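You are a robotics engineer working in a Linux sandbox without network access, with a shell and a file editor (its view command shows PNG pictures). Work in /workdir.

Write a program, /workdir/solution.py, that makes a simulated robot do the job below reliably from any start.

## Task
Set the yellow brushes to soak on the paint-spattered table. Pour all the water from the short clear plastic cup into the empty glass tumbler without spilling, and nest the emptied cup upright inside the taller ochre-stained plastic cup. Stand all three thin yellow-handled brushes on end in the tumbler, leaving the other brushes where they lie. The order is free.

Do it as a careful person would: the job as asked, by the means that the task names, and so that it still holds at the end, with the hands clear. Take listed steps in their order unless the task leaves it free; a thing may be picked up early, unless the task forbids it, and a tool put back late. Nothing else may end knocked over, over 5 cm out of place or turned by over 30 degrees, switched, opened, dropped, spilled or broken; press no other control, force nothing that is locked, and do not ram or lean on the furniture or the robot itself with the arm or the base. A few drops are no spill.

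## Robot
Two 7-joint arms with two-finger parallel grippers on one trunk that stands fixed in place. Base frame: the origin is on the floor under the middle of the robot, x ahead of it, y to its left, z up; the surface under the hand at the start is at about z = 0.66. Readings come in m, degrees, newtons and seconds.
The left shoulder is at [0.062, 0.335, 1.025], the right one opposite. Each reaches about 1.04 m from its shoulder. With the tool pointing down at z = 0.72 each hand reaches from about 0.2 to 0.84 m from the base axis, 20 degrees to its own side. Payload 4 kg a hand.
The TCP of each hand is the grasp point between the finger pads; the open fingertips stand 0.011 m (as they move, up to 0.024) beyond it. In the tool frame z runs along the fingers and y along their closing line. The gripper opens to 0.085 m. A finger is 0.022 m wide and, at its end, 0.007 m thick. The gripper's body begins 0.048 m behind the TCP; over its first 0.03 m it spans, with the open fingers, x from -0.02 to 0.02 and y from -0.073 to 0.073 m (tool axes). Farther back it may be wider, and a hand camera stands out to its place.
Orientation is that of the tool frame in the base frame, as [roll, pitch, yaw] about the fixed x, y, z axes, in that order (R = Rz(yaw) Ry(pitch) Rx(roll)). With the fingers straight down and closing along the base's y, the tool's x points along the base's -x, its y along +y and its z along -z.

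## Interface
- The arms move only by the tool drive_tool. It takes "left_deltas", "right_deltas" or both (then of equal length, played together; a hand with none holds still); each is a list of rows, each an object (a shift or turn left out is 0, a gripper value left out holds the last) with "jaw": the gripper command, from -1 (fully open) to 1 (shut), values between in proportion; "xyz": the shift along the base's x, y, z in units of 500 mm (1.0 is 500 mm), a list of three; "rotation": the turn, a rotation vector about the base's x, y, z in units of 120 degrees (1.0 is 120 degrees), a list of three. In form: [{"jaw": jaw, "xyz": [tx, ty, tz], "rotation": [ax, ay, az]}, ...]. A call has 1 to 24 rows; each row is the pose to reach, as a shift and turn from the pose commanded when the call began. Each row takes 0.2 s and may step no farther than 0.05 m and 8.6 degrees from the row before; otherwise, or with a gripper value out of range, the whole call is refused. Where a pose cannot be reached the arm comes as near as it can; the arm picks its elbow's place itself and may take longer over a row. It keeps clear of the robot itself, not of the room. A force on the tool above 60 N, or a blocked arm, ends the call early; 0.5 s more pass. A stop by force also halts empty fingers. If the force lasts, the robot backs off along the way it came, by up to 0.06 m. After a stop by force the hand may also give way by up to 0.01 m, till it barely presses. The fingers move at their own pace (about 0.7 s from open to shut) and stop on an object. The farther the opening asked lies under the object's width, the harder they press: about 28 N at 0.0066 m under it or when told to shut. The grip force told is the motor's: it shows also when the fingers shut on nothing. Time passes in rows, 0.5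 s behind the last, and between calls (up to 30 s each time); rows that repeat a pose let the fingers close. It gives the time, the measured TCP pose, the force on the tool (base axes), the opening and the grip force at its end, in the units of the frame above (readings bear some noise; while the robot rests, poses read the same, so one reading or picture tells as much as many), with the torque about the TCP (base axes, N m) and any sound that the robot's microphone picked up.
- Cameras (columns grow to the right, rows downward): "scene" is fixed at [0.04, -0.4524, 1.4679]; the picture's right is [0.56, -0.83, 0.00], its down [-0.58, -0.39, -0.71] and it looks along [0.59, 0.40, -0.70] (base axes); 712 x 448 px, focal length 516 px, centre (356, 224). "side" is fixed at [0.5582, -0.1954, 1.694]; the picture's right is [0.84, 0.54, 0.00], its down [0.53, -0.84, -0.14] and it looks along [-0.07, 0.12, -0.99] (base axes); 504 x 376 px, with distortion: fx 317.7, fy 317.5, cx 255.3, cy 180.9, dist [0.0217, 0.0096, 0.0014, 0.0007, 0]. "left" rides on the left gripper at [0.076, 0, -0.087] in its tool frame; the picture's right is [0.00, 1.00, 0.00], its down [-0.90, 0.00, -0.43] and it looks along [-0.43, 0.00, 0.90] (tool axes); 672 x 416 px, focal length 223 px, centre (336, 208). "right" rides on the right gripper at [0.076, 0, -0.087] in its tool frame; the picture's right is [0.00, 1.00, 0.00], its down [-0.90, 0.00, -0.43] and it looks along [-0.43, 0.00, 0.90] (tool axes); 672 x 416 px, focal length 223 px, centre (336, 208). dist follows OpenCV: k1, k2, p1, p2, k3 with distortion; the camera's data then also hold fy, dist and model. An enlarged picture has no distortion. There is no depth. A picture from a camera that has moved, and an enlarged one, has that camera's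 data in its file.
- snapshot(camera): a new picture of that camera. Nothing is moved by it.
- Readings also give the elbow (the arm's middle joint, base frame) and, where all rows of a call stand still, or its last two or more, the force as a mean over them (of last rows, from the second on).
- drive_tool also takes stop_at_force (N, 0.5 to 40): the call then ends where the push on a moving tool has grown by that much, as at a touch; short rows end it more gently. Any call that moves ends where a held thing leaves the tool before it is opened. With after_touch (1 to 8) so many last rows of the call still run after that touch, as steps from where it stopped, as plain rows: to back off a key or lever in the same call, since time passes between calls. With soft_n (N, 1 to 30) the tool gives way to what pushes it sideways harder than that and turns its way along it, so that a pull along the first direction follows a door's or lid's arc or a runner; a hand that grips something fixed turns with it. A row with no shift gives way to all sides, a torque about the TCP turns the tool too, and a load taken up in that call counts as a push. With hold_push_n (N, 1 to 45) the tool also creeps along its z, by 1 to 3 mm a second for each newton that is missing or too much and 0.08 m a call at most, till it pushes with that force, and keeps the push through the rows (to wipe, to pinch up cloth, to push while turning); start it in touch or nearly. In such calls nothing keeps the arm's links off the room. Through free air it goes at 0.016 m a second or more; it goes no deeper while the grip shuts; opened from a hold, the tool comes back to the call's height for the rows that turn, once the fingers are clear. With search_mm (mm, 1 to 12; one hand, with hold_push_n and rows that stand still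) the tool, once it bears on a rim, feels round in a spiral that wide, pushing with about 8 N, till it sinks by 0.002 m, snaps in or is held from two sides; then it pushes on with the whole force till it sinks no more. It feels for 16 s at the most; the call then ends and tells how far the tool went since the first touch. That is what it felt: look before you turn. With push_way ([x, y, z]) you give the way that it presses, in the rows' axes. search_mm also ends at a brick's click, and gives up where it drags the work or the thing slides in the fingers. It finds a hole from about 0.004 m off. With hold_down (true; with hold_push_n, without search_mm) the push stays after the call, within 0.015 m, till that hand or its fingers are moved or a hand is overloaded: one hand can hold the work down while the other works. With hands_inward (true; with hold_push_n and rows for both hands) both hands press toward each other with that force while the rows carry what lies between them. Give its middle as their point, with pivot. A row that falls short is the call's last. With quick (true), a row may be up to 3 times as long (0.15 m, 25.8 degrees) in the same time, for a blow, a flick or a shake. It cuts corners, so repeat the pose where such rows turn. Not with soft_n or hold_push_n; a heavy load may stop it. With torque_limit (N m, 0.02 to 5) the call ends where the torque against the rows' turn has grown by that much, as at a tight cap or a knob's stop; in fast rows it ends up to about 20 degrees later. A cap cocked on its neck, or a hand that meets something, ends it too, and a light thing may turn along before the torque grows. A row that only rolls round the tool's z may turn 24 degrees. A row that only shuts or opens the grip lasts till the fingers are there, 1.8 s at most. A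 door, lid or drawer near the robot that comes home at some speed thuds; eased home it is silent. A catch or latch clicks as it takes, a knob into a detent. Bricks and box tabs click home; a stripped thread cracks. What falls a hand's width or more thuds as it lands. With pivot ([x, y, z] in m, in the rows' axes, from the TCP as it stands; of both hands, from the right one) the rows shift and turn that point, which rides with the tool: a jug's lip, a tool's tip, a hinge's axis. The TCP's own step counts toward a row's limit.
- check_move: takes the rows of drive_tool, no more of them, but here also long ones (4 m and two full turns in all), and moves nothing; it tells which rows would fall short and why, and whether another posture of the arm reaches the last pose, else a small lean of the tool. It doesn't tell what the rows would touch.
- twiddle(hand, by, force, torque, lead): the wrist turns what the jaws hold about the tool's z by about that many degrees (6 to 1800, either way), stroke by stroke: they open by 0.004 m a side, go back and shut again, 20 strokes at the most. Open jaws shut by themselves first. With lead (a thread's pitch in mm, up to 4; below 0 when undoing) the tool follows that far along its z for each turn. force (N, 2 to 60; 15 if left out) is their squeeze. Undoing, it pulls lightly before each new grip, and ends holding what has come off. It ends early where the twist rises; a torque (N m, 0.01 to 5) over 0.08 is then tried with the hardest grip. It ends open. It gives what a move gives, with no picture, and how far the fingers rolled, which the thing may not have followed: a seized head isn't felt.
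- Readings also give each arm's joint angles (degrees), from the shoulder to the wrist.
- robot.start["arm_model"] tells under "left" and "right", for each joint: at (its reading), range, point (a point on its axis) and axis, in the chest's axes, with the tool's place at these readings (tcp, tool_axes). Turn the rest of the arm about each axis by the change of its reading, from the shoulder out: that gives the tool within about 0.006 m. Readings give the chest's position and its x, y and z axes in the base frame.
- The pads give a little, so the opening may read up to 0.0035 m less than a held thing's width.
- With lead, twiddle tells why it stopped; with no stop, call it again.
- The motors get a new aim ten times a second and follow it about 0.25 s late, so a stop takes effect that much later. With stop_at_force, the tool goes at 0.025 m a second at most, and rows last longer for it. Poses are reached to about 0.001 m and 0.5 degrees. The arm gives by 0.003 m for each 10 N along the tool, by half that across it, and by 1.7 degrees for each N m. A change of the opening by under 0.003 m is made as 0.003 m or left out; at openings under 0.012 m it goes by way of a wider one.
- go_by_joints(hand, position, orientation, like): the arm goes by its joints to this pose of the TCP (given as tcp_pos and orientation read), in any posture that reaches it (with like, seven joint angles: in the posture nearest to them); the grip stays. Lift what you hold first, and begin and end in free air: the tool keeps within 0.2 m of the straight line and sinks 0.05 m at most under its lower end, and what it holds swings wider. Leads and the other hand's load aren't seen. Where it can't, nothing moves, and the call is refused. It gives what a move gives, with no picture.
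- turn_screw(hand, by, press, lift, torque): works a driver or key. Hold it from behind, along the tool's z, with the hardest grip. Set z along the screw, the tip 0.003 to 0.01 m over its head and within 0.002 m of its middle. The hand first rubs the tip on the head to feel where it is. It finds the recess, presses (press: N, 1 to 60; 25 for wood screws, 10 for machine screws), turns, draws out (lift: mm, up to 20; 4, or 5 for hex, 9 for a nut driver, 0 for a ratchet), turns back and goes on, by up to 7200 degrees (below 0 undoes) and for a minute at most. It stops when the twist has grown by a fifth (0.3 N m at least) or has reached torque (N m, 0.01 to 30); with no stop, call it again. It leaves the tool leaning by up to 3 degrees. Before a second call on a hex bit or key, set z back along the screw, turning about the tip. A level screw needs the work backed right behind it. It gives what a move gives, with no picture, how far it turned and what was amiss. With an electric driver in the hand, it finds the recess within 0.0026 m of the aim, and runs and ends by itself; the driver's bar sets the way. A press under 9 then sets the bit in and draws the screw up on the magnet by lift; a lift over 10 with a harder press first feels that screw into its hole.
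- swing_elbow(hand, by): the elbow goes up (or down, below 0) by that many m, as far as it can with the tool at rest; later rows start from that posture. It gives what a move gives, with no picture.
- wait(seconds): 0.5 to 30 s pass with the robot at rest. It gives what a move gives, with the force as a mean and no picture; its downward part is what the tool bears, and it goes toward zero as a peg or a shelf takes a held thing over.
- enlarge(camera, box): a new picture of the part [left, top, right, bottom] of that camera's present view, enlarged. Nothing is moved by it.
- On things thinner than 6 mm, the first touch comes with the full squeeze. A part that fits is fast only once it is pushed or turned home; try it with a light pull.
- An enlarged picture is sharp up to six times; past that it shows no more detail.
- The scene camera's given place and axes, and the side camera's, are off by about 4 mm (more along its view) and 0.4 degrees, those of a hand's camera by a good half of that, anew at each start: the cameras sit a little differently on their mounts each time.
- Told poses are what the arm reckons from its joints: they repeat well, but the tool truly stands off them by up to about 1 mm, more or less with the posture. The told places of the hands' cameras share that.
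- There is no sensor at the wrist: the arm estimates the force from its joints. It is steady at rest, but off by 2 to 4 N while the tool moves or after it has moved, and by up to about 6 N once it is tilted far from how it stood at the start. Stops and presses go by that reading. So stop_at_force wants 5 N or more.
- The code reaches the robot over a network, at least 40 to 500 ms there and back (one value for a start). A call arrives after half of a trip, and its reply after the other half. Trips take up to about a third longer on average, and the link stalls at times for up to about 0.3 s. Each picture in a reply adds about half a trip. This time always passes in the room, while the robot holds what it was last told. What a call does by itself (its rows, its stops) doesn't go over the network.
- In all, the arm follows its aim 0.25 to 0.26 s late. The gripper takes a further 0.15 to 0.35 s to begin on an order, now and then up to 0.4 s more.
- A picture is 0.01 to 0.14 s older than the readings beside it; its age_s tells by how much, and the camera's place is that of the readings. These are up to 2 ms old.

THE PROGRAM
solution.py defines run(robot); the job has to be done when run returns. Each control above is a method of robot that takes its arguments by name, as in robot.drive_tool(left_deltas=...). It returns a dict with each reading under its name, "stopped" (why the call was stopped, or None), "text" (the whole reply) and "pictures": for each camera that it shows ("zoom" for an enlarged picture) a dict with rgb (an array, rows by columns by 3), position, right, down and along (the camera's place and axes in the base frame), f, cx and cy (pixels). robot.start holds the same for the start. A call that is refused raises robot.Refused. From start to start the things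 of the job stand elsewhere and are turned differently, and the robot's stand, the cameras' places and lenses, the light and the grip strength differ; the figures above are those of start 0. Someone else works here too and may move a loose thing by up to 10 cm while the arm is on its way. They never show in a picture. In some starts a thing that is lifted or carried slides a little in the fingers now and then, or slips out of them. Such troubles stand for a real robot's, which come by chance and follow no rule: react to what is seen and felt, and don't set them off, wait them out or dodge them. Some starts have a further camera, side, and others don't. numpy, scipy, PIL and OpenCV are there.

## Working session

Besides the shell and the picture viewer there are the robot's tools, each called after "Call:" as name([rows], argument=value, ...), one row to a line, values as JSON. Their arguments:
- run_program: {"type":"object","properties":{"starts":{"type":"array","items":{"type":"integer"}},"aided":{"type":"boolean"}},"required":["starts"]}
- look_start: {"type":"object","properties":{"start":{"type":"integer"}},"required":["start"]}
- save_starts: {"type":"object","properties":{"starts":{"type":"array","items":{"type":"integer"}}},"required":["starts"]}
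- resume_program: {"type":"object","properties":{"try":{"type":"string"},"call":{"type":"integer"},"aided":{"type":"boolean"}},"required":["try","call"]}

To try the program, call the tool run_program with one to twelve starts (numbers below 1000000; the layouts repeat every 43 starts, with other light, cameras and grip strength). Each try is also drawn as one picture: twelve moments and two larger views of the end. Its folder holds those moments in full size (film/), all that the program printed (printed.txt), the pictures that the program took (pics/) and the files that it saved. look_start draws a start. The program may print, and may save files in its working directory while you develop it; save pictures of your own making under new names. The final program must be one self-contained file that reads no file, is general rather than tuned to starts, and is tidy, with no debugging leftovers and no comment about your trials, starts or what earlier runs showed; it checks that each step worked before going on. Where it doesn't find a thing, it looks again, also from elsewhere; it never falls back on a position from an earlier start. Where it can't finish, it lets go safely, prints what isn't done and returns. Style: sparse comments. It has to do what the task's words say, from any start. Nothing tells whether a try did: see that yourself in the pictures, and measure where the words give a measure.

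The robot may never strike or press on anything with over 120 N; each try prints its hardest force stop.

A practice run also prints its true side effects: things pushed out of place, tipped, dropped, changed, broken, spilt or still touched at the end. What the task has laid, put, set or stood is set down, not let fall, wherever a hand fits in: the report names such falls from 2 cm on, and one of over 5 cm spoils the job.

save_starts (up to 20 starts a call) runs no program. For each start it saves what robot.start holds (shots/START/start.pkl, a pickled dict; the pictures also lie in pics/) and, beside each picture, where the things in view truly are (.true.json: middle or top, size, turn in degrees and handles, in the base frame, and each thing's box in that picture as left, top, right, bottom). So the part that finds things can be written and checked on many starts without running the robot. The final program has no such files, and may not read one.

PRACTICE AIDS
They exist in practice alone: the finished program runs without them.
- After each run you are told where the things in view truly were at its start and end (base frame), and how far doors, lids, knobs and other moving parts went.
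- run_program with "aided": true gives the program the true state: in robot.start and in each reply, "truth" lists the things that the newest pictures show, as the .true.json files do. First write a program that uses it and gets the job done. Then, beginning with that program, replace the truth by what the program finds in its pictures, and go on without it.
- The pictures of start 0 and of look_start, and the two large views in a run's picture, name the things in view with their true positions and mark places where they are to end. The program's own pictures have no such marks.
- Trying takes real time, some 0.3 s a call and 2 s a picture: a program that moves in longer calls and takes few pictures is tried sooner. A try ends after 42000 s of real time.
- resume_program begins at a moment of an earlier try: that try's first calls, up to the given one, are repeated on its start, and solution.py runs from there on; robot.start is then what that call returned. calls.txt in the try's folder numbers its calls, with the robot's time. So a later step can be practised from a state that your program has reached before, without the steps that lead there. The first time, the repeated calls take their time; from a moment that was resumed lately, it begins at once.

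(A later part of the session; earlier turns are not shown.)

```bash
cd /workdir && cat src/a_core.py src/d_view.py
```

```text
"""Pours the cup into the tumbler, nests the cup, and stands the yellow brushes in the water, bristles down.

All places come from the two hand cameras. Lengths are in metres, angles in radians, and poses are 4 x 4 matrices.
"""
import itertools

import cv2
import numpy as np
from scipy import ndimage, optimize
from scipy.spatial.transform import Rotation

UP = np.array([0.0, 0.0, 1.0])
TABLE_Z = 0.66

# Vessels: foot radius, rim radius, height.
CUP = (0.025, 0.037, 0.078)
GLASS = (0.031, 0.035, 0.100)
OCHRE = (0.029, 0.042, 0.113)
GLASS_FLOOR = 0.009
OCHRE_RIM_Z = 0.852
TAPER = np.arctan((CUP[1] - CUP[0] - 0.003) / CUP[2])
TILTS = np.radians(np.linspace(0, 112, 9))

BRUSHES = 3
BRUSH_RADIUS = 0.003
HEAD = 0.045  # bristles and ferrule

OPEN, CUP_OPENING, BRUSH_OPENING = 0.085, 0.024, 0.02
PINCH_RADIUS, PINCH_DEPTH = 0.0305, 0.031


class Failed(Exception):
    """A step didn't work."""


# ---------------------------------------------------------------- poses

def unit(v):
    return v / (np.linalg.norm(v, axis=-1, keepdims=True) + 1e-12)


def heading(angle):
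    return np.array([np.cos(angle), np.sin(angle), 0.0])


def turn(axis, angle):
    """Rotation matrices about a unit axis, for one angle or an array of them."""
    k = np.cross(np.eye(3), axis)
    angle = np.asarray(angle, float)[..., None, None]
    return np.eye(3) + np.sin(angle) * k + (1 - np.cos(angle)) * (k @ k)


def pose(point, axes):
    point, axes = np.asarray(point, float), np.asarray(axes, float)
    out = np.zeros(np.broadcast_shapes(point.shape[:-1], axes.shape[:-2]) + (4, 4))
    out[..., :3, :3], out[..., :3, 3], out[..., 3, 3] = axes, point, 1
    return out


def aim(azimuth, pitch):
    """Tool axes that point along the azimuth, pitched down, with the camera uppermost."""
    return turn(UP, azimuth) @ turn([0, 1, 0], pitch) @ np.array([[0, 0, 1], [0, -1, 0], [1, 0, 0]])


def shifted(frame, by):
    out = frame.copy()
    out[..., :3, 3] += by
    return out


def carry(frame, points):
    """Points (n, 3) given in one or many frames, in those frames' parent."""
    return points @ np.swapaxes(frame[..., :3, :3], -1, -2) + frame[..., None, :3, 3]


def rotvec(matrix):
    return Rotation.from_matrix(matrix.reshape(-1, 3, 3)).as_rotvec().reshape(matrix.shape[:-1])


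def gap(a, b):
    """Shift and rotation vector that lead from pose a to pose b."""
    return b[..., :3, 3] - a[..., :3, 3], rotvec(b[..., :3, :3] @ np.swapaxes(a[..., :3, :3], -1, -2))


def line(a, b, steps):
    """Poses on the straight way from a (left out) to b."""
    shift, spin = gap(a, b)
    t = np.arange(1, steps + 1)[:, None] / steps
    return pose(a[:3, 3] + t * shift, Rotation.from_rotvec(t * spin).as_matrix() @ a[:3, :3])


# ---------------------------------------------------------------- shapes

def tip_depth(opening):
    """How far the fingertips stand beyond the TCP."""
    return 0.93 * np.sqrt(0.0572 ** 2 - (opening / 2 - 0.005) ** 2) - 0.029


def hand_balls(opening):
    """Balls (x, y, z, radius) that cover the hand and wrist, in the tool frame."""
    h, tip = opening / 2, tip_depth(opening)
    low, high = np.array([0, h + 0.018, tip - 0.052, 0.019]), np.array([0, 0.052 + 0.05 * h, -0.07 - 0.4 * h, 0.02])
    side = [(s * x, h + y, tip - z, r) for s in (-1, 1) for x, y, z, r in
            ((0.0075, 0.0035, 0.0035, 0.005), (0.007, 0.005, 0.015, 0.006), (0.005, 0.007, 0.029, 0.008))]
    side += [low, (low + high) / 2, high, (0, 0.018, -0.078, 0.028), (-0.042, 0.008, -0.1, 0.021),
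             (-0.042, 0.008, -0.116, 0.021), (0.06, 0.025, -0.162, 0.034)]
    middle = [(0.079, 0, -0.103, 0.026), (0, 0, -0.108, 0.044), (0, 0, -0.14, 0.052), (0, 0, -0.18, 0.058),
              (0, 0, -0.22, 0.06), (0, 0, -0.26, 0.064), (0, 0, -0.31, 0.082)]
    return np.vstack([side, np.array(side) * [1, -1, 1, 1], middle])


def vessel_balls(size):
    """Small balls over a vessel's wall; its frame lies at the middle of its foot."""
    foot, rim, height = size
    return np.array([(*((foot + t * (rim - foot) - 0.002) * heading(a)[:2]), 0.002 + t * (height - 0.004), 0.002)
                     for t in (0, 0.33, 0.67, 1) for a in np.arange(12) * np.pi / 6])


def rod_balls(a, b, radius, count):
    return np.c_[np.linspace(a, b, count), np.full(count, radius)]


def moved(frame, balls):
    return np.c_[carry(frame, balls[:, :3]), balls[:, 3]]


def box(frame, *bounds):
    bounds = np.reshape(bounds, (3, 2))
    middle, half = bounds.mean(1), np.diff(bounds)[:, 0] / 2

    def distance(p):
        d = np.abs((p - frame[:3, 3]) @ frame[:3, :3] - middle) - half
        return np.linalg.norm(np.maximum(d, 0), axis=-1) + np.minimum(d.max(-1), 0)
    return distance


def rod(a, b, radius):
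    def distance(p):
        t = np.clip((p - a) @ (b - a) / ((b - a) @ (b - a)), 0, 1)
        return np.linalg.norm(p - a - t[..., None] * (b - a), axis=-1) - radius
    return distance


def vessel(foot_point, size):
    foot, rim, height = size

    def distance(p):
        p = p - foot_point
        out = np.hypot(p[..., 0], p[..., 1]) - foot - (rim - foot) * np.clip(p[..., 2] / height, 0, 1)
        above = p[..., 2] - height
        return np.hypot(np.maximum(out, 0), np.maximum(above, 0)) + np.minimum(np.maximum(out, above), 0)
    return distance


def furniture(table):
    """Keep-out zones round the table. Its frame lies at the free corner: x runs along the
    front edge toward the easel, and y points away from the wall."""
    def at(*p):
        return carry(table, np.array([p]))[0]
    return [
        box(table, 0, 0.6, -0.48, 0, 0, TABLE_Z - 0.008),
        box(table, -0.005, 0.51, -0.48, -0.342, 0, 0.695),  # trays
        box(table, 0, 0.51, -0.48, -0.352, 0, 0.746),  # paint pots
        box(table, 0.286, 0.446, -0.44, -0.315, 0.739, 0.845),  # basket
        box(table, 0.256, 0.49, -0.455, -0.292, 0.842, 0.848),  # card
        rod(at(0.217, -0.34, 0.849), at(0.44, -0.39, 0.849), 0.005),  # brush on the card
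        box(table, 0.365, 0.49, -0.145, 0.02, 0, 0.708),  # rag
        vessel(at(0.479, -0.145, TABLE_Z), (0.058, 0.058, 0.075)),  # mug
        box(table, -2, 2, -1, -0.479, 0, 3),  # wall
        box(table, -0.32, 0.19, -1, -0.44, 0.965, 3),  # panels
        box(table, 0.19, 1, -1, -0.433, 0.96, 3),
        box(table, 0.25, 1, -1, -0.433, 0.875, 3),
        rod(at(-0.045, -0.235, 0.5), at(-0.094, -0.404, 1.19), 0.025),  # maulstick
        box(table, 0.53, 1, -1, 2, 0, 0.77),  # easel
        box(table, 0.55, 1, -0.125, 2, 0, 1.0),
        box(table, 0.59, 1, -0.125, 2, 0, 1.8),
        box(table, -2, -0.46, -1, 0.7, 0, 0.9),  # workbench
        box(table, -2, -0.55, -1, 0.1, 0, 1.6),
    ]


def clearance(centres, radii, obstacles):
    """Least distance between balls and obstacles, over the last axis of the balls."""
    return np.min([(distance(centres) - radii).min(-1) for distance in obstacles], axis=0)


def swept(poses, balls, obstacles):
    return clearance(carry(poses, balls[:, :3]), balls[:, 3], obstacles)


class Arm:
    """Kinematics for batches of postures."""

    def __init__(self, start, hand):
        model = start["arm_model"][hand]
        chest, origin = np.array(start["chest axes"]).T, np.array(start["chest position"])
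        self.zero = np.radians(model["at"])
        self.limits = np.radians(model["range"]).T
        self.points = np.array(model["point"]) @ chest.T + origin
        self.axes = unit(np.array(model["axis"]) @ chest.T)
        tool_axes = Rotation.from_matrix(chest @ np.array(model["tool_axes"]).T).as_matrix()
        self.tool = pose(chest @ model["tcp"] + origin, tool_axes)

    def forward(self, q):
        """Tool pose, joint points and joint axes."""
        frame, points, axes = pose(np.zeros(q.shape[:-1] + (3,)), np.eye(3)), [], []
        for i, (point, axis) in enumerate(zip(self.points, self.axes)):
            points.append(frame[..., :3, :3] @ point + frame[..., :3, 3])
            axes.append(frame[..., :3, :3] @ axis)
            spin = turn(axis, q[..., i] - self.zero[i])
            frame = frame @ pose(point - spin @ point, spin)
        return frame @ self.tool, np.stack(points, -2), np.stack(axes, -2)

    def solve(self, q, goal, rounds):
        """Least-squares steps toward the goal, as the arm itself takes them."""
        for _ in range(rounds):
            tool, points, axes = self.forward(q)
            jacobian = np.concatenate([np.cross(axes, tool[..., None, :3, 3] - points), axes], -1)
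            error = np.concatenate(gap(tool, goal), -1)[..., None]
            square = np.swapaxes(jacobian, -1, -2) @ jacobian + 1e-4 * np.eye(6)
            step = (jacobian @ np.linalg.solve(square, error))[..., 0]
            q = q + step / np.maximum(1, np.abs(step).max(-1, keepdims=True) / 0.5)
        return q

    def follow(self, q, paths):
        """Postures (n, steps, 7) along the paths, and whether each path is reached throughout."""
        postures = []
        for k in range(paths.shape[1]):
            q = self.solve(q, paths[:, k], 3)
            postures.append(q)
        postures = np.stack(postures, 1)
        shift, spin = gap(self.forward(postures)[0], paths)
        return postures, (np.abs(shift).max((1, 2)) < 0.001) & (np.abs(spin).max((1, 2)) < 0.01)

    def slack(self, q):
        return np.minimum(q - self.limits[0], self.limits[1] - q).min(-1)

    def links(self, q):
        """Ball centres along the upper arm and the forearm."""
        points = self.forward(q)[1]
        shoulder, elbow, wrist = (points[..., i, None, :] for i in (1, 3, 5))
        return np.concatenate([shoulder + np.linspace(0.4, 1, 5)[:, None] * (elbow - shoulder),
                               elbow + np.linspace(0.2, 0.8, 4)[:, None] * (wrist - elbow)], -2)


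# ---------------------------------------------------------------- pictures

class View:
    """A picture and its camera. White is the mean colour of the table top, as that camera sees it."""

    def __init__(self, picture, mount=np.eye(4), white=None):
        self.rgb, self.white = np.asarray(picture["rgb"], np.float32), white
        self.grey = np.log(self.rgb.mean(2) + 12)
        axes = np.array([picture[name] for name in ("right", "down", "along")]).T
        self.frame = pose(picture["position"], axes) @ mount
        self.focal, self.centre = picture["f"], np.array([picture["cx"], picture["cy"]])

    def local(self, points):
        return (points - self.frame[:3, 3]) @ self.frame[:3, :3]

    def pixels(self, points):
        local = self.local(points)
        return self.centre + self.focal * local[..., :2] / np.maximum(local[..., 2:], 1e-3)

    def sees(self, points):
        pixels = self.pixels(points)
        return ((pixels > 0) & (pixels < self.grey.shape[::-1])).all(-1)

    def shows(self, points):
        """Whether all the points are in the picture, and not behind the camera's own hand."""
        x, y, z = self.local(points).T
        return (self.sees(points) & (y < 0.05 * z + 0.5 * np.maximum(0, np.abs(x) - 0.2 * z))).all()

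    def sample(self, image, points):
        return lookup(image, self.pixels(points))

    def tracer(self, point, width=0.002):
        """Gives a function that rates curves near the point, from 1 on a thin bright line to -1 on a dark one."""
        sigma = max(0.8, 0.45 * width * self.scale(point))
        smooth = blur(self.grey, sigma)
        xx, xy, yy = (cv2.Sobel(smooth, -1, *order) * sigma ** 2 / 4 for order in ((2, 0), (1, 1), (0, 2)))
        ridges = np.dstack([xx - yy, 2 * xy, xx + yy])
        ridges /= np.linalg.norm(ridges, axis=2, keepdims=True) + 0.03
        ridges[[0, -1]] = ridges[:, [0, -1]] = 0

        def rate(curves):
            pixels = self.pixels(curves).astype(np.float32)
            x, y = np.moveaxis(unit(np.roll(pixels, 1, -2) - np.roll(pixels, -1, -2)), -1, 0)
            a, b, c = np.moveaxis(lookup(ridges, pixels), -1, 0)
            return (0.7 * (a * (x * x - y * y) + b * 2 * x * y) - 0.3 * c).mean(-1)
        return rate

    def scale(self, point):
        """Pixels to a metre at that point."""
        return self.focal / max(self.local(point)[2], 0.02)


def lookup(image, pixels):
    """The image's values at these pixels. Past its border the border's values go on."""
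    rows = (pixels - 0.5).astype(np.float32).reshape(-1, pixels.shape[-2], 2)
    values = [cv2.remap(image, part, None, cv2.INTER_LINEAR, borderMode=cv2.BORDER_REPLICATE)
              for part in np.array_split(rows, len(rows) // 30000 + 1)]
    return np.concatenate(values).reshape(pixels.shape[:-1] + image.shape[2:])


def blur(image, sigma):
    return cv2.GaussianBlur(image, (0, 0), max(sigma, 0.1))


def grid(frame, xs, ys, z):
    """Points (len(xs), len(ys), 3) of a level patch in that frame."""
    return carry(frame, np.stack(np.broadcast_arrays(xs[:, None], ys, z), -1))


def peak(values):
    return np.unravel_index(np.argmax(values), values.shape)


def level(point, angle):
    return pose([point[0], point[1], 0], turn(UP, angle))


def find_table(views):
    """Rough frame at the table's free corner. The top is spattered, and two views agree at its height."""
    cell = 0.004
    points = grid(np.eye(4), np.arange(0, 1.05, cell), np.arange(-0.7, 0.7, cell), TABLE_Z)
    seen = [ndimage.binary_erosion(view.sees(points), iterations=3) for view in views]
    flats = [view.sample(blur(view.grey, 0.6), points) for view in views]
    a, b = [(blur(flat, 0.8) - blur(flat, 3)) * mask for flat, mask in zip(flats, seen)]
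    b = max((np.roll(b, by, (0, 1)) for by in itertools.product(range(-2, 3), repeat=2)), key=lambda c: (a * c).sum())
    agree = blur(a * b, 2.5) / np.sqrt((blur(a * a, 2.5) + 3e-4) * (blur(b * b, 2.5) + 3e-4))
    top = (agree - 0.35) * seen[0] * seen[1]
    for flat, mask in zip(flats, seen):
        busy = np.minimum(*(blur(np.abs(np.gradient(flat, axis=axis)), 1.2) for axis in (0, 1)))
        top += (np.minimum(busy / 0.08, 1) - 0.5) * mask * np.where(seen[0] & seen[1], 0.5, 1.5)
    near = np.arange(-90, 91) * cell
    best = (-np.inf, None)
    for angle in np.radians(range(-45, 180, 2)):
        x, y = np.moveaxis(grid(level((0, 0), -angle), near, near, 0), -1, 0)[:2]
        inside, round_it = [(x > -m) & (x < 0.24) & (y < m) & (y > -0.3) for m in (0, 0.05)]
        fit = cv2.filter2D(top, -1, (2.0 * inside - round_it) / inside.sum(), borderType=cv2.BORDER_CONSTANT)
        fit[-unit(points[..., :2]) @ heading(angle + np.pi / 2)[:2] < 0.77] = -1
        best = max(best, (fit.max(), level(points[peak(fit)], angle)), key=lambda b: b[0])
    return best[1] if best[0] > 0.5 else None


def trim_table(views, table):
    """Moves the frame onto the two straight edges at which the spatter ends."""
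    across, along = np.arange(-0.045, 0.0455, 0.001), np.arange(0.015, 0.3, 0.001)
    step = np.r_[np.ones(12), np.zeros(3), -np.ones(12)] / 12
    fits = []
    for angle in np.radians(np.arange(-6, 6.1, 0.2)):
        frame = table @ level((0, 0), angle)
        ends = []
        for edge in (grid(frame, along, across, TABLE_Z), np.swapaxes(grid(frame, -across, -along, TABLE_Z), 0, 1)):
            score = 0
            for view in views:
                slopes = np.abs(np.gradient(blur(view.sample(view.grey, edge), 0.7)))
                busy, straight = (np.minimum(slopes, 0.05) * view.sees(edge).all(1)[:, None]).mean(1)
                score = score + np.correlate(busy, step) + (straight - busy)[13:-13]
            ends.append(score)
        front, side = (across[13 + np.argmax(end)] for end in ends)
        fits.append((sum(end.max() for end in ends), frame @ level((-side, front), 0)))
    return max(fits, key=lambda fit: fit[0])[1]


def nudge(values):
    """Poses from rows of a shift and a rotation vector."""
    return pose(values[:, :3], Rotation.from_rotvec(values[:, 3:]).as_matrix())


def ground(frames, rays):
    """Where rays, given in their cameras' frames, meet the table top."""
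    rays = np.einsum("nij,nj->ni", frames[:, :3, :3], rays)
    return frames[:, :3, 3] + rays * (TABLE_Z - frames[:, 2, 3:]) / rays[:, 2:]


def calibrate(views, cameras, table):
    """Corrections for the mounts of two cameras that make all their views agree on the spatter."""
    half, play = 20, 15
    points = grid(table, np.arange(-0.015, 0.38, 0.001), np.arange(-0.35, 0.015, 0.001), TABLE_Z)
    flats = [view.sample(blur(view.grey, 0.5), points) for view in views]
    flats = [blur(flat, 1.2) - blur(flat, 6) for flat in flats]
    seen = [ndimage.minimum_filter(view.sees(points), 2 * half) for view in views]
    wide = half + play
    spots = list(itertools.product(*(range(wide, size - wide, 2 * half) for size in points.shape[:2])))
    which, rays = [], []
    for (a, b), (i, j) in itertools.product(itertools.combinations(range(len(views)), 2), spots):
        if seen[a][i, j] and seen[b][i, j]:
            fit = cv2.matchTemplate(flats[b][i - wide:i + wide + 1, j - wide:j + wide + 1],
                                    flats[a][i - half:i + half + 1, j - half:j + half + 1], cv2.TM_CCOEFF_NORMED)
            if fit.max() > 0.6:
                which.append((a, b))
                twins = points[i, j], points[tuple(np.add(peak(fit), (i - play, j - play)))]
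                rays.append([views[k].local(p) for p, k in zip(twins, (a, b))])
    if len(which) < 20:
        return None
    which, rays = np.array(which), np.array(rays)
    spread = np.tile(np.repeat([0.0025, 0.0045], 3), 2)

    def misfit(values):
        mounts = nudge((values * spread).reshape(2, 6))
        frames = np.array([view.frame @ mounts[camera] for view, camera in zip(views, cameras)])
        apart = (ground(frames[which[:, 0]], rays[:, 0]) - ground(frames[which[:, 1]], rays[:, 1]))[:, :2] / 0.0015
        return np.r_[0.4 * (apart / (1 + (apart ** 2).sum(1, keepdims=True)) ** 0.25).ravel(), values]
    return nudge((optimize.least_squares(misfit, np.zeros(12)).x * spread).reshape(2, 6))
```

```bash
cd /workdir && cat src/g_job.py
```

```text
# ---------------------------------------------------------------- the job

SIZES = {"cup": CUP, "tumbler": GLASS, "ochre cup": OCHRE}
RATERS = {"cup": (rim_rater, 0.36), "tumbler": (tumbler_rater, 0.7), "ochre cup": (rim_rater, 0.36)}
# Camera places, each with its target, in the table's frame.
OVERHEAD = [((0.17, -0.15, 1.11), (0.18, -0.15, TABLE_Z)), ((0.22, -0.08, 1.09), (0.2, -0.04, TABLE_Z)),
            ((0.1, -0.15, 1.09), (0.06, -0.15, TABLE_Z)), ((0.17, -0.2, 1.07), (0.2, -0.27, TABLE_Z))]
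ASLANT = [(eye, (0.32, -0.18, 0.7)) for eye in ((0.08, -0.14, 0.98), (0.2, 0.03, 0.98), (0.12, -0.24, 1.0))]
TOPS = [(eye, (0.33, -0.15, 0.8)) for eye in ((0.24, -0.15, 1.15), (0.2, -0.08, 1.1), (0.18, -0.22, 1.1))]
SHELF = [(eye, (0.21, -0.4, 0.8)) for eye in ((0.18, -0.27, 1.08), (0.13, -0.29, 1.05), (0.24, -0.25, 1.05))]


class Job:
    """One hand does the work, and the other one watches the table."""

    def __init__(self, robot):
        self.robot = robot
        self.hand, self.watcher = Hand(robot, "right"), Hand(robot, "left")
        self.table = None
        self.places = {}  # feet of the vessels that stand
        self.standing = []  # (way, length) of the brushes in the tumbler
        self.doubted = []  # tips of the brushes that seemed to have been moved
        self.repeats = 0  # how often the present step has failed again
        self.held = None  # the tool's pose in the frame of what it holds
        self.pinched = None  # that pose as the cup was taken
        self.trail = []  # tool poses on the way that the held thing came
        self.first_opening = self.sunk = 0.0
        self.poured = self.nested = self.soaking = False

    # ------------------------------------------------------------ seeing

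    def at(self, *points):
        return carry(self.table, np.array(points, float))

    def block(self, xs, ys, zs):
        return self.at(*itertools.product(xs, ys, zs))

    def across(self, degrees):
        """Angles in the base frame, from angles to the table's front edge."""
        return np.arctan2(self.table[1, 0], self.table[0, 0]) + np.radians(degrees)

    def obstacles(self, ignored=None):
        return (furniture(self.table) + trunk(self.robot.start) + self.watcher.body()
                + [vessel(place, SIZES[name]) for name, place in self.places.items() if name != ignored]
                + [rod(*leaning(self.places["tumbler"], *brush), 0.012) for brush in self.standing])

    def viewpoints(self, places):
        """Takes the hand's camera to each of the places that it can reach, in another order after each setback."""
        for eye, target in np.roll(places, -self.repeats, 0):
            try:
                self.hand.gaze(self.at(eye), [0], self.at(target)[0], self.obstacles())
            except Failed:
                continue
            yield

    def find_table(self):
        hands = self.watcher, self.hand
        views = [hand.plain for hand in hands]
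        for shift in ((0, 0, 0.1), (-0.1, 0, 0), (0.2, 0, 0), None):
            table = find_table(views)
            if table is not None:
                self.table = trim_table(views, table)
                return
            if shift is not None:
                for hand in hands:
                    hand.move(shifted(hand.pose, shift))
                views = [View(self.robot.snapshot(camera=hand.name)["pictures"][hand.name]) for hand in hands]
        raise Failed("the table wasn't found")

    def post_watcher(self):
        target = self.at((0.31, -0.17, 0.8))[0]
        shoulders = [np.linalg.norm(hand.arm.points[1] - target) for hand in (self.hand, self.watcher)]
        if shoulders[0] > shoulders[1] + 0.12:
            self.hand, self.watcher = self.watcher, self.hand
        best = -110 if self.watcher.name == "left" else -20
        angles = np.array(list(itertools.product(range(best - 20, best + 21, 10), range(45, 66, 5))))
        eyes = np.array([target - 0.6 * aim(self.across(a), np.radians(b))[:, 2] for a, b in angles])
        costs = 0.02 * np.abs(angles[:, 0] - best) + 0.08 * angles[:, 1]
        self.watcher.gaze(eyes, costs, target, furniture(self.table) + trunk(self.robot.start) + self.hand.body())
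        self.robot.wait(seconds=1)

    def settle_cameras(self):
        """Looks at the spatter from several sides, to learn each camera's true mount and colour cast."""
        hand = self.hand
        top = self.block((0, 0.38), (-0.33, 0), [TABLE_Z])
        views, cameras = [self.watcher.look(top), self.watcher.plain, hand.plain], [0, 0, 1]
        for places in (ASLANT, OVERHEAD):
            for _ in itertools.islice(self.viewpoints(places), 1):
                views.append(hand.look(top, 2))
        route = hand.route(hand.q - np.eye(7)[6] * np.copysign(2.6, hand.q[6]), self.obstacles())
        if route is not None and hand.travel(route):
            views.append(hand.look(top, 2))
        cameras += [1] * (len(views) - len(cameras))
        mounts = calibrate(views, cameras, self.table)
        if mounts is None:
            raise Failed("the table's spatter wasn't seen")
        for view, camera in zip(views, cameras):
            view.frame = view.frame @ mounts[camera]
        self.table = trim_table(views[3:], self.table)
        hand.yard = box(self.table, 0.05, 0.42, -0.3, -0.05, 0, 0.93)
        patch = grid(self.table, np.arange(0.02, 0.28, 0.002), np.arange(-0.28, -0.02, 0.002), TABLE_Z)
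        for each, mount, view in zip((self.watcher, hand), mounts, (views[0], views[-1])):
            each.mount, each.white = mount, view.sample(view.rgb, patch)[view.sees(patch)].mean(0)

    def raters(self, name, near, reach, hands):
        size = SIZES[name]
        span = np.vstack([near + circle(reach + size[1], 12) + z * UP for z in (0, size[2])])
        return [RATERS[name][0](hand.look(span, 4 if hand is self.watcher else 2), near, size) for hand in hands]

    def vacant(self, name, places):
        """Those of the places at which no other vessel stands."""
        for other, place in self.places.items():
            if other != name:
                places = places[np.linalg.norm(places - place, axis=1) > 0.06]
        return places

    def locate(self, name):
        shelved = name == "ochre cup"
        near = self.at((0.21, -0.4, OCHRE_RIM_Z - OCHRE[2]) if shelved else (0.3, -0.18, TABLE_Z))[0]
        hands = [self.hand] if shelved else [self.hand, self.watcher]
        for _ in self.viewpoints(SHELF if shelved else ASLANT):
            place, rating = best_place(self.raters(name, near, 0.13, hands), self.vacant(name, around(near, 0.15)))
            if rating > RATERS[name][1]:
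                self.places[name] = place
                return place
        raise Failed(f"the {name} wasn't found")

    def has_moved(self, name, hands):
        """Looks whether the vessel is plainly somewhere else by now, and notes where."""
        old = self.places[name]
        raters = self.raters(name, old, 0.1, hands)
        _, still = best_place(raters, around(old, 0.004))
        place, rating = best_place(raters, self.vacant(name, around(old, 0.11)))
        if rating > max(still + 0.12, RATERS[name][1]):
            self.places[name] = place
        return self.places[name] is not old

    # ------------------------------------------------------------ holding

    def advance(self, poses, step):
        self.hand.move(poses, step=step)
        self.trail.extend(poses)

    def let_go(self):
        self.hand.grip(BRUSH_OPENING)
        self.hand.load, self.held, self.trail, self.sunk = NO_BALLS, None, [], 0.0

    def retrace(self):
        """Takes the held thing back the way it came, till it touches the table."""
        hand, back = self.hand, np.array(self.trail[::-1])
        if np.abs(back[0] - hand.pose).max() > 0.1:
            hand.begin([(back, 0)], self.obstacles())
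        down = shifted(back[-1], self.sunk * UP)
        heights = back[:, 2, 3] - down[2, 3]
        hand.trace(back[heights > 0.1])
        hand.move([*back[(heights > 0.005) & (heights <= 0.1)], shifted(down, 0.005 * UP)], step=0.015)
        hand.drive(down, step=0.005, stop_at_force=6)

    def put_back(self):
        """Sets down what the hand may hold, lets go and draws away. If its way is barred, it goes straight."""
        hand = self.hand
        if not self.trail:
            return
        try:
            if hand.holds():
                self.retrace()
        except (Failed, self.robot.Refused):
            if hand.holds():
                origin = self.trail[0]
                hand.drive(shifted(origin, (hand.pose - origin)[2, 3] * UP), step=0.015)
                hand.drive(origin, step=0.005, stop_at_force=8)
        self.let_go()
        hand.drive(shifted(hand.pose, -0.06 * hand.pose[:3, 2]), step=0.015)

    def persist(self, step, tries):
        for failures in range(tries):
            self.repeats = max(0, failures - 1)
            try:
                return step()
            except (Failed, self.robot.Refused) as failure:
                self.put_back()
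                if failures + 1 == tries:
                    raise
                print("Trying again:", failure)

    # ------------------------------------------------------------ the cup

    def cup_room(self, cups, held, obstacles):
        """Least clearance of the hand and the cup on each path of cup poses."""
        return np.minimum(swept(cups @ held, hand_balls(0.008), obstacles),
                          swept(cups, vessel_balls(CUP), obstacles) + 0.003).min(-1)

    def pours(self, held, starts):
        """Ways to pour from these cup poses on, as (tool path, cost, number of the start, way, yaw)."""
        obstacles = self.obstacles("cup")
        angles = np.array([(way, way + side) for way in self.across(range(0, 360, 15))
                           for side in np.radians(range(75, 286, 15))])
        tips = np.array([pouring(self.places["tumbler"], *pair, TILTS) for pair in angles])
        free = self.cup_room(tips, held, obstacles)
        angles, tips, free = (values[free > 0.008] for values in (angles, tips, free))
        for number, start in enumerate(starts if len(tips) else []):
            transits = np.array([line(start, cups[0], 5) for cups in tips])
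            room = np.minimum(free, self.cup_room(transits, held, obstacles))
            turns = np.linalg.norm(gap(start, tips[:, 0])[1], axis=1)
            for k in np.nonzero((room > 0.003) & (turns < 2.8))[0]:
                path = np.concatenate([transits[k], tips[k, 1:]]) @ held
                yield path, 0.2 * turns[k] - 40 * min(room[k], 0.02), number, *angles[k]

    def lifts(self, foot):
        """Places that the cup's foot passes as it rises clear of the tumbler and the card."""
        rise = foot + 0.025 * UP
        tops = foot + self.block((0, -0.02, 0.02, -0.04), (0.03, 0.015, 0, 0.045, 0.06), [0.115]) - self.table[:3, 3]
        ways = pose(np.linspace(rise, tops, 25, axis=1), np.eye(3))
        free = swept(ways, vessel_balls(CUP), self.obstacles("cup")[1:])
        top = tops[np.argmin(np.maximum(0, 0.012 - free).max(1) + np.maximum(0, 0.012 - free).mean(1))]
        return np.vstack([np.linspace(foot, rise, 4)[1:], np.linspace(rise, top, 4)[1:]])

    def pick_cup(self):
        hand, foot = self.hand, self.locate("cup")
        obstacles = self.obstacles("cup")
        cups = pose(np.vstack([foot, self.lifts(foot)]), turn(UP, self.across(np.arange(0, 360, 7.5)))[:, None])
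        options = []
        for held in map(pinch, np.radians([-32, 32])):
            down = cups[:, :1] @ np.array([shifted(held, -back * held[:3, 2]) for back in (0.08, 0.046, 0)])
            up = cups[:, 1:] @ held
            free = np.minimum(swept(down, hand_balls(CUP_OPENING), obstacles).min(1),
                              swept(up, hand_balls(0.008), obstacles).min(1))
            usable = np.nonzero(free > 0.004)[0]
            for path, cost, number, _, _ in self.pours(held, cups[usable, -1]):
                k = usable[number]
                cost += self.repeats * hand.random.random() - 40 * min(free[k], 0.02)
                options.append((np.concatenate([down[k], up[k], path]), cost, held))
        hand.grip(CUP_OPENING)
        path, _, held = hand.begin(options, self.obstacles())
        for k in (1, 2):
            _, rating = best_place(self.raters("cup", foot, 0.01, [hand]), around(foot, 0.004))
            if rating < 0.25 or self.has_moved("tumbler", [self.watcher]) or hand.drive(path[k], step=0.015):
                hand.move(path[0])
                raise Failed("the cup or the tumbler isn't where it was")
        self.pinched = self.held = held
        self.trail = [path[2]]
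        del self.places["cup"]
        hand.shut()
        self.first_opening = hand.opening
        self.check_cup()
        for part in (path[3:6], path[6:9]):
            self.advance(part, step=0.012)
            self.check_cup()

    def check_cup(self):
        """Sees how the cup sits in the fingers. It may have slid a little, but mustn't hang by its bead."""
        hand = self.hand
        if hand.opening < 0.0015:
            raise Failed("the cup isn't in the fingers")
        rim = carry(hand.pose @ np.linalg.inv(self.pinched), circle(CUP[1] + 0.012, 12) + CUP[2] * UP)
        # The pads close up as the bead slides toward their ends.
        slide = 0.005 + 4 * max(0, self.first_opening - hand.opening)
        held, rating = fit_held_cup(hand.look(rim, 2), hand.pose, self.pinched, slide)
        if rating > 0.33 and np.abs(held - self.held)[:3].dot([0.04, 0.04, 0.04, 1]).max() > 0.005:
            self.held = held
        hand.load = moved(np.linalg.inv(self.held), vessel_balls(CUP))
        hanging = hand.opening < 0.0042
        self.sunk = PINCH_DEPTH - 0.005 if hanging else max(0, fingertips(self.held) - fingertips(self.pinched))
        if self.sunk > (0.019 if self.poured else 0.013) or rating < 0.22:
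            raise Failed("the cup has slipped")

    def bring_cup_over(self):
        hand = self.hand
        while True:
            options = list(self.pours(self.held, [hand.pose @ np.linalg.inv(self.held)]))
            path, _, _, way, yaw = hand.choose(options, self.obstacles())
            for tool in path[:5]:
                hand.trace([tool])
                self.trail.append(tool)
            self.check_cup()
            if not self.has_moved("tumbler", [self.watcher]):
                return pouring(self.places["tumbler"], way, yaw, TILTS)

    def pour(self):
        hand, cups, passed = self.hand, self.bring_cup_over(), []
        try:
            for cup in cups[1:]:
                passed.append(hand.q)
                hand.trace([cup @ self.held])
                self.check_cup()
            if (hand.pose @ np.linalg.inv(self.held))[2, 2] > np.cos(TILTS[-1] - 0.2):
                raise Failed("the cup didn't tip far enough")
            self.robot.wait(seconds=1.5)
            self.poured = True
        finally:
            hand.hop(passed[::-1])

    def nest(self):
        hand = self.hand
        self.check_cup()

        def way_in(yaw):
            mouth = self.places["ochre cup"] + OCHRE[2] * UP
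            return nesting(mouth, self.across(90), yaw, fingertips(self.held) - 0.0055)

        obstacles, options = self.obstacles("ochre cup"), []
        for yaw in np.radians(range(0, 360, 5)):
            cups = way_in(yaw)
            free = min(swept(cups @ self.held, hand_balls(0.006), obstacles).min(),
                       swept(cups, vessel_balls(CUP), obstacles).min() + 0.004)
            if free > 0:
                options.append((cups @ self.held, -200 * min(free, 0.02), yaw))
        _, _, yaw = hand.begin(options, self.obstacles())
        self.check_cup()
        if self.has_moved("ochre cup", [hand, self.watcher]):
            return self.nest()
        try:
            for part, step in ((slice(0, 3), 0.02), (slice(2, 5), 0.008), (slice(5, None), 0.008)):
                hand.move(way_in(yaw)[part] @ self.held, step=step, spin=3)
                if part.stop:
                    self.check_cup()
        except Failed:
            hand.move(way_in(yaw)[2::-1] @ self.held, step=0.015)
            raise
        self.let_go()
        clear = shifted(hand.pose, -0.04 * hand.pose[:3, 2])
        hand.move([clear, shifted(clear, 0.06 * self.table[:3, 1] - 0.02 * clear[:3, 2])], step=0.02)

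    def sees_nested(self):
        """Whether the short cup's rim lies level, just inside the ochre cup's."""
        flush = self.places["ochre cup"] + (OCHRE[2] - CUP[2]) * UP
        places = np.concatenate([around(flush - below * UP, 0.024) for below in np.arange(-0.004, 0.018, 0.002)])
        for _ in self.viewpoints(SHELF):
            if best_place(self.raters("cup", places.mean(0), 0.03, [self.hand]), places)[1] > 0.4:
                return True
        return False

    def empty_and_nest(self):
        if not (self.poured and self.sees_nested()):
            self.pick_cup()
            if not self.poured:
                self.pour()
            self.nest()
            if not self.sees_nested():
                raise Failed("the cup isn't in the ochre cup")
        self.nested = True

    def do_cup(self):
        self.persist(self.empty_and_nest, 6)

    # ------------------------------------------------------------ the brushes

    def survey(self):
        """The yellow brushes that two views show lying on the table. Notes when all stand in the tumbler."""
        top = self.block((-0.02, 0.4), (-0.33, 0.02), [TABLE_Z])
        views = []
        for _ in self.viewpoints(OVERHEAD):
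            self.has_moved("tumbler", [self.watcher])
            views += [self.watcher.look(top), self.hand.look(top)]
            lying = [(frame, length) for frame, length in find_brushes(views[-1], self.table)
                     if any(trace_handle(view, frame, HEAD, length)[1] > 0.45 for view in views[:-1])
                     and not (self.standing and rises_from(self.places["tumbler"], views[-1], frame, length))]
            self.soaking = not lying and len(self.standing) >= BRUSHES and self.sees_standing()
            if lying or self.soaking:
                return lying
        self.soaking = len(self.standing) < BRUSHES and self.sees_standing()
        return []

    def sees_standing(self):
        tumbler = self.places["tumbler"]
        span = np.vstack([tumbler + circle(0.06, 8) + z * UP for z in (0.1, 0.16)])
        return any(count_standing(self.hand.look(span), self.watcher.look(span), tumbler) >= BRUSHES
                   for _ in self.viewpoints(TOPS))

    def confirm_brush(self, frame, reach, end):
        """The brush's frame as the hand sees it from close above, or None if it seems to have been moved.
        Yellow paint can mask a handle's end, so that doesn't count against a brush found twice in one place."""
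        view = self.hand.look(np.vstack([carry(frame, circle(0.02, 4) + (x, 0, 0)) for x in (reach, end)]), 2)
        way = np.sign(end - reach)
        traced, rating = trace_handle(view, frame, *sorted((reach - 0.03 * way, end - 0.005 * way)))
        ends_there = abs(handle_ends(view, traced, reach)[int(way > 0)] - end) < 0.02
        if rating > 0.55 and (ends_there or any(np.linalg.norm(frame[:3, 3] - tip) < 0.01 for tip in self.doubted)):
            return traced
        self.doubted.append(frame[:3, 3])
        return None

    def brush_grasps(self, lying):
        """Ways to take one of the brushes, as (tool path, cost, brush, grasp, reach, end of the handle in view)."""
        obstacles, fingers = self.obstacles()[1:], hand_balls(BRUSH_OPENING)
        for brush, slant, facing in itertools.product(lying, np.radians(range(-36, 37, 12)), (1, -1)):
            frame, length = brush
            others = neighbours(brush, lying)
            end = length if facing > 0 else HEAD
            for reach in np.arange(0.065, length - 0.015, 0.015):
                held = brush_grasp(reach, slant, facing)
                path = shifted(np.array([frame @ held] * 4), np.linspace(0.09 * UP, 0, 4))
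                free = swept(path, fingers, obstacles).min()
                if abs(end - reach) < 0.097 and free > 0.002:
                    free = min(free, 0.012, swept(path, fingers, obstacles[:1] + others).min())
                    cost = 10 * abs(slant) + 30 * abs(reach - 0.128) - facing - 150 * length
                    cost += 10 * (free < 0) - 100 * free + 8 * self.repeats * self.hand.random.random()
                    yield path, cost, brush, held, reach, end

    def fit_to_stand(self, grasps):
        """Those of the grasps that keep the hand clear of the tumbler once the brush is on end."""
        for path, cost, brush, held, reach, end in grasps:
            ways = len(self.stands(held)) if reach > 0.1 and abs(held[0, 2]) < 0.5 else 0
            if ways:
                yield path, cost + 50 / (1 + ways), brush, held, reach, end

    def pick_brush(self, lying):
        hand = self.hand
        if abs(hand.opening - BRUSH_OPENING) > 0.003:
            hand.grip(BRUSH_OPENING)
        grasps = list(self.brush_grasps(lying))
        try:
            path, _, brush, held, reach, end = hand.begin(list(self.fit_to_stand(grasps)), self.obstacles())
        except Failed:
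            path, _, brush, held, reach, end = hand.begin(grasps, self.obstacles())
        frame, length = brush
        for height, settings in ((0.008, {"step": 0.02}), (-0.006, {"step": 0.005, "stop_at_force": 5})):
            frame = self.confirm_brush(frame, reach, end)
            if frame is None:
                hand.move(path[0])
                raise Failed("a brush isn't where it was")
            hand.drive(shifted(frame @ held, height * UP), **settings)
        self.held, self.trail = held, [hand.pose]
        hand.load = moved(np.linalg.inv(held), rod_balls([0, 0, 0], [length, 0, 0], 0.008, 12))
        hand.shut()
        self.check_brush()
        self.advance(shifted(hand.pose, 0.09 * UP)[None], step=0.02)
        self.check_brush()
        return brush

    def check_brush(self):
        if not 0.0025 < self.hand.opening < 0.0075:
            raise Failed("the fingers don't hold one brush")

    def stands(self, held):
        """Ways to stand the brush in the tumbler and to draw away from it, as (tool path, cost, way)."""
        ways = [way for way in self.across(range(-120, 121, 10))
                if all(abs(way - taken) > np.radians(28) for taken, _ in self.standing)]
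        angles = np.array(list(itertools.product(ways, np.radians([14, 22]), np.radians(range(-60, 61, 20)))))
        paths = np.array([standing(self.places["tumbler"], *row) for row in angles]) @ held
        paths = np.concatenate([paths, shifted(paths[:, -1:], 0.01 * UP - 0.05 * paths[:, -1:, :3, 2])], 1)
        free = swept(paths, hand_balls(BRUSH_OPENING), self.obstacles()).min(1)
        best = self.across(-10), np.radians(14 if self.standing else 22), 0
        costs = np.abs(angles - best) @ [1, 6, 1.5] - 100 * np.minimum(free, 0.015)
        return [(paths[k], costs[k], angles[k, 0]) for k in np.nonzero(free > 0.004)[0]]

    def stand_brush(self, length):
        hand = self.hand
        path, _, way = hand.begin(self.stands(self.held), self.obstacles())
        self.check_brush()
        if self.has_moved("tumbler", [self.watcher]):
            return self.stand_brush(length)
        stop = hand.drive(path[1:5], step=0.015)
        if stop and hand.opening > 0.0025:
            hand.move(path[0], step=0.015)
            raise Failed(stop)
        self.let_go()
        hand.move(shifted(hand.pose, path[5, :3, 3] - path[4, :3, 3]), step=0.015)
        self.standing.append((way, length))

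    def carry_aside(self, brush, lying):
        """Takes the held brush over a spot where it can be laid down and grasped better."""
        frame, length = brush
        obstacles, fingers = self.obstacles()[1:] + neighbours(brush, lying), hand_balls(BRUSH_OPENING)
        middles = self.block(np.linspace(0.09, 0.24, 6), np.linspace(-0.22, -0.06, 9), [frame[2, 3]])
        axes = turn(UP, np.radians(range(-60, 61, 20))) @ frame[:3, :3]
        frames = pose(middles[:, None], axes).reshape(-1, 4, 4) @ level((-length / 2, 0), 0)
        balls = rod_balls([0, 0, 0], [length, 0, 0], BRUSH_RADIUS, 20)
        frames = frames[(box(self.table, 0.01, 0.36, -0.26, -0.02, 0, 1)(carry(frames, balls[:, :3])) < 0).all(1)]
        balls = np.vstack([balls, moved(self.held, fingers), moved(brush_grasp(0.125, 0, 1), fingers)])
        options = [(shifted(np.array([tool] * 4), np.linspace(0.09 * UP, 0, 4)), -200 * min(free, 0.03))
                   for tool, free in zip(frames @ self.held, swept(frames, balls, obstacles)) if free > 0.005]
        self.trail = list(self.hand.begin(options, self.obstacles())[0][::-1])

    def next_brush(self):
        lying = self.survey()
        if lying:
            brush = self.pick_brush(lying)
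            try:
                self.stand_brush(brush[1])
            except Failed:
                if self.hand.holds():
                    self.carry_aside(brush, lying)
                raise
        return bool(lying)

    def do_brushes(self):
        for _ in range(2 * BRUSHES):
            if not self.persist(self.next_brush, 6):
                break

    def prepare(self):
        self.find_table()
        self.post_watcher()
        self.settle_cameras()
        for name in ("ochre cup", "cup", "tumbler"):
            self.locate(name)


def run(robot):
    job = Job(robot)
    for step in (job.prepare, job.do_cup, job.do_brushes):
        try:
            step()
        except (Failed, robot.Refused) as failure:
            print("Stopped:", failure)
            if step == job.prepare:
                break
    parts = {"pouring the water": job.poured, "nesting the cup": job.nested, "standing the brushes": job.soaking}
    for part, done in parts.items():
        print("Done:" if done else "Not done:", part)
```

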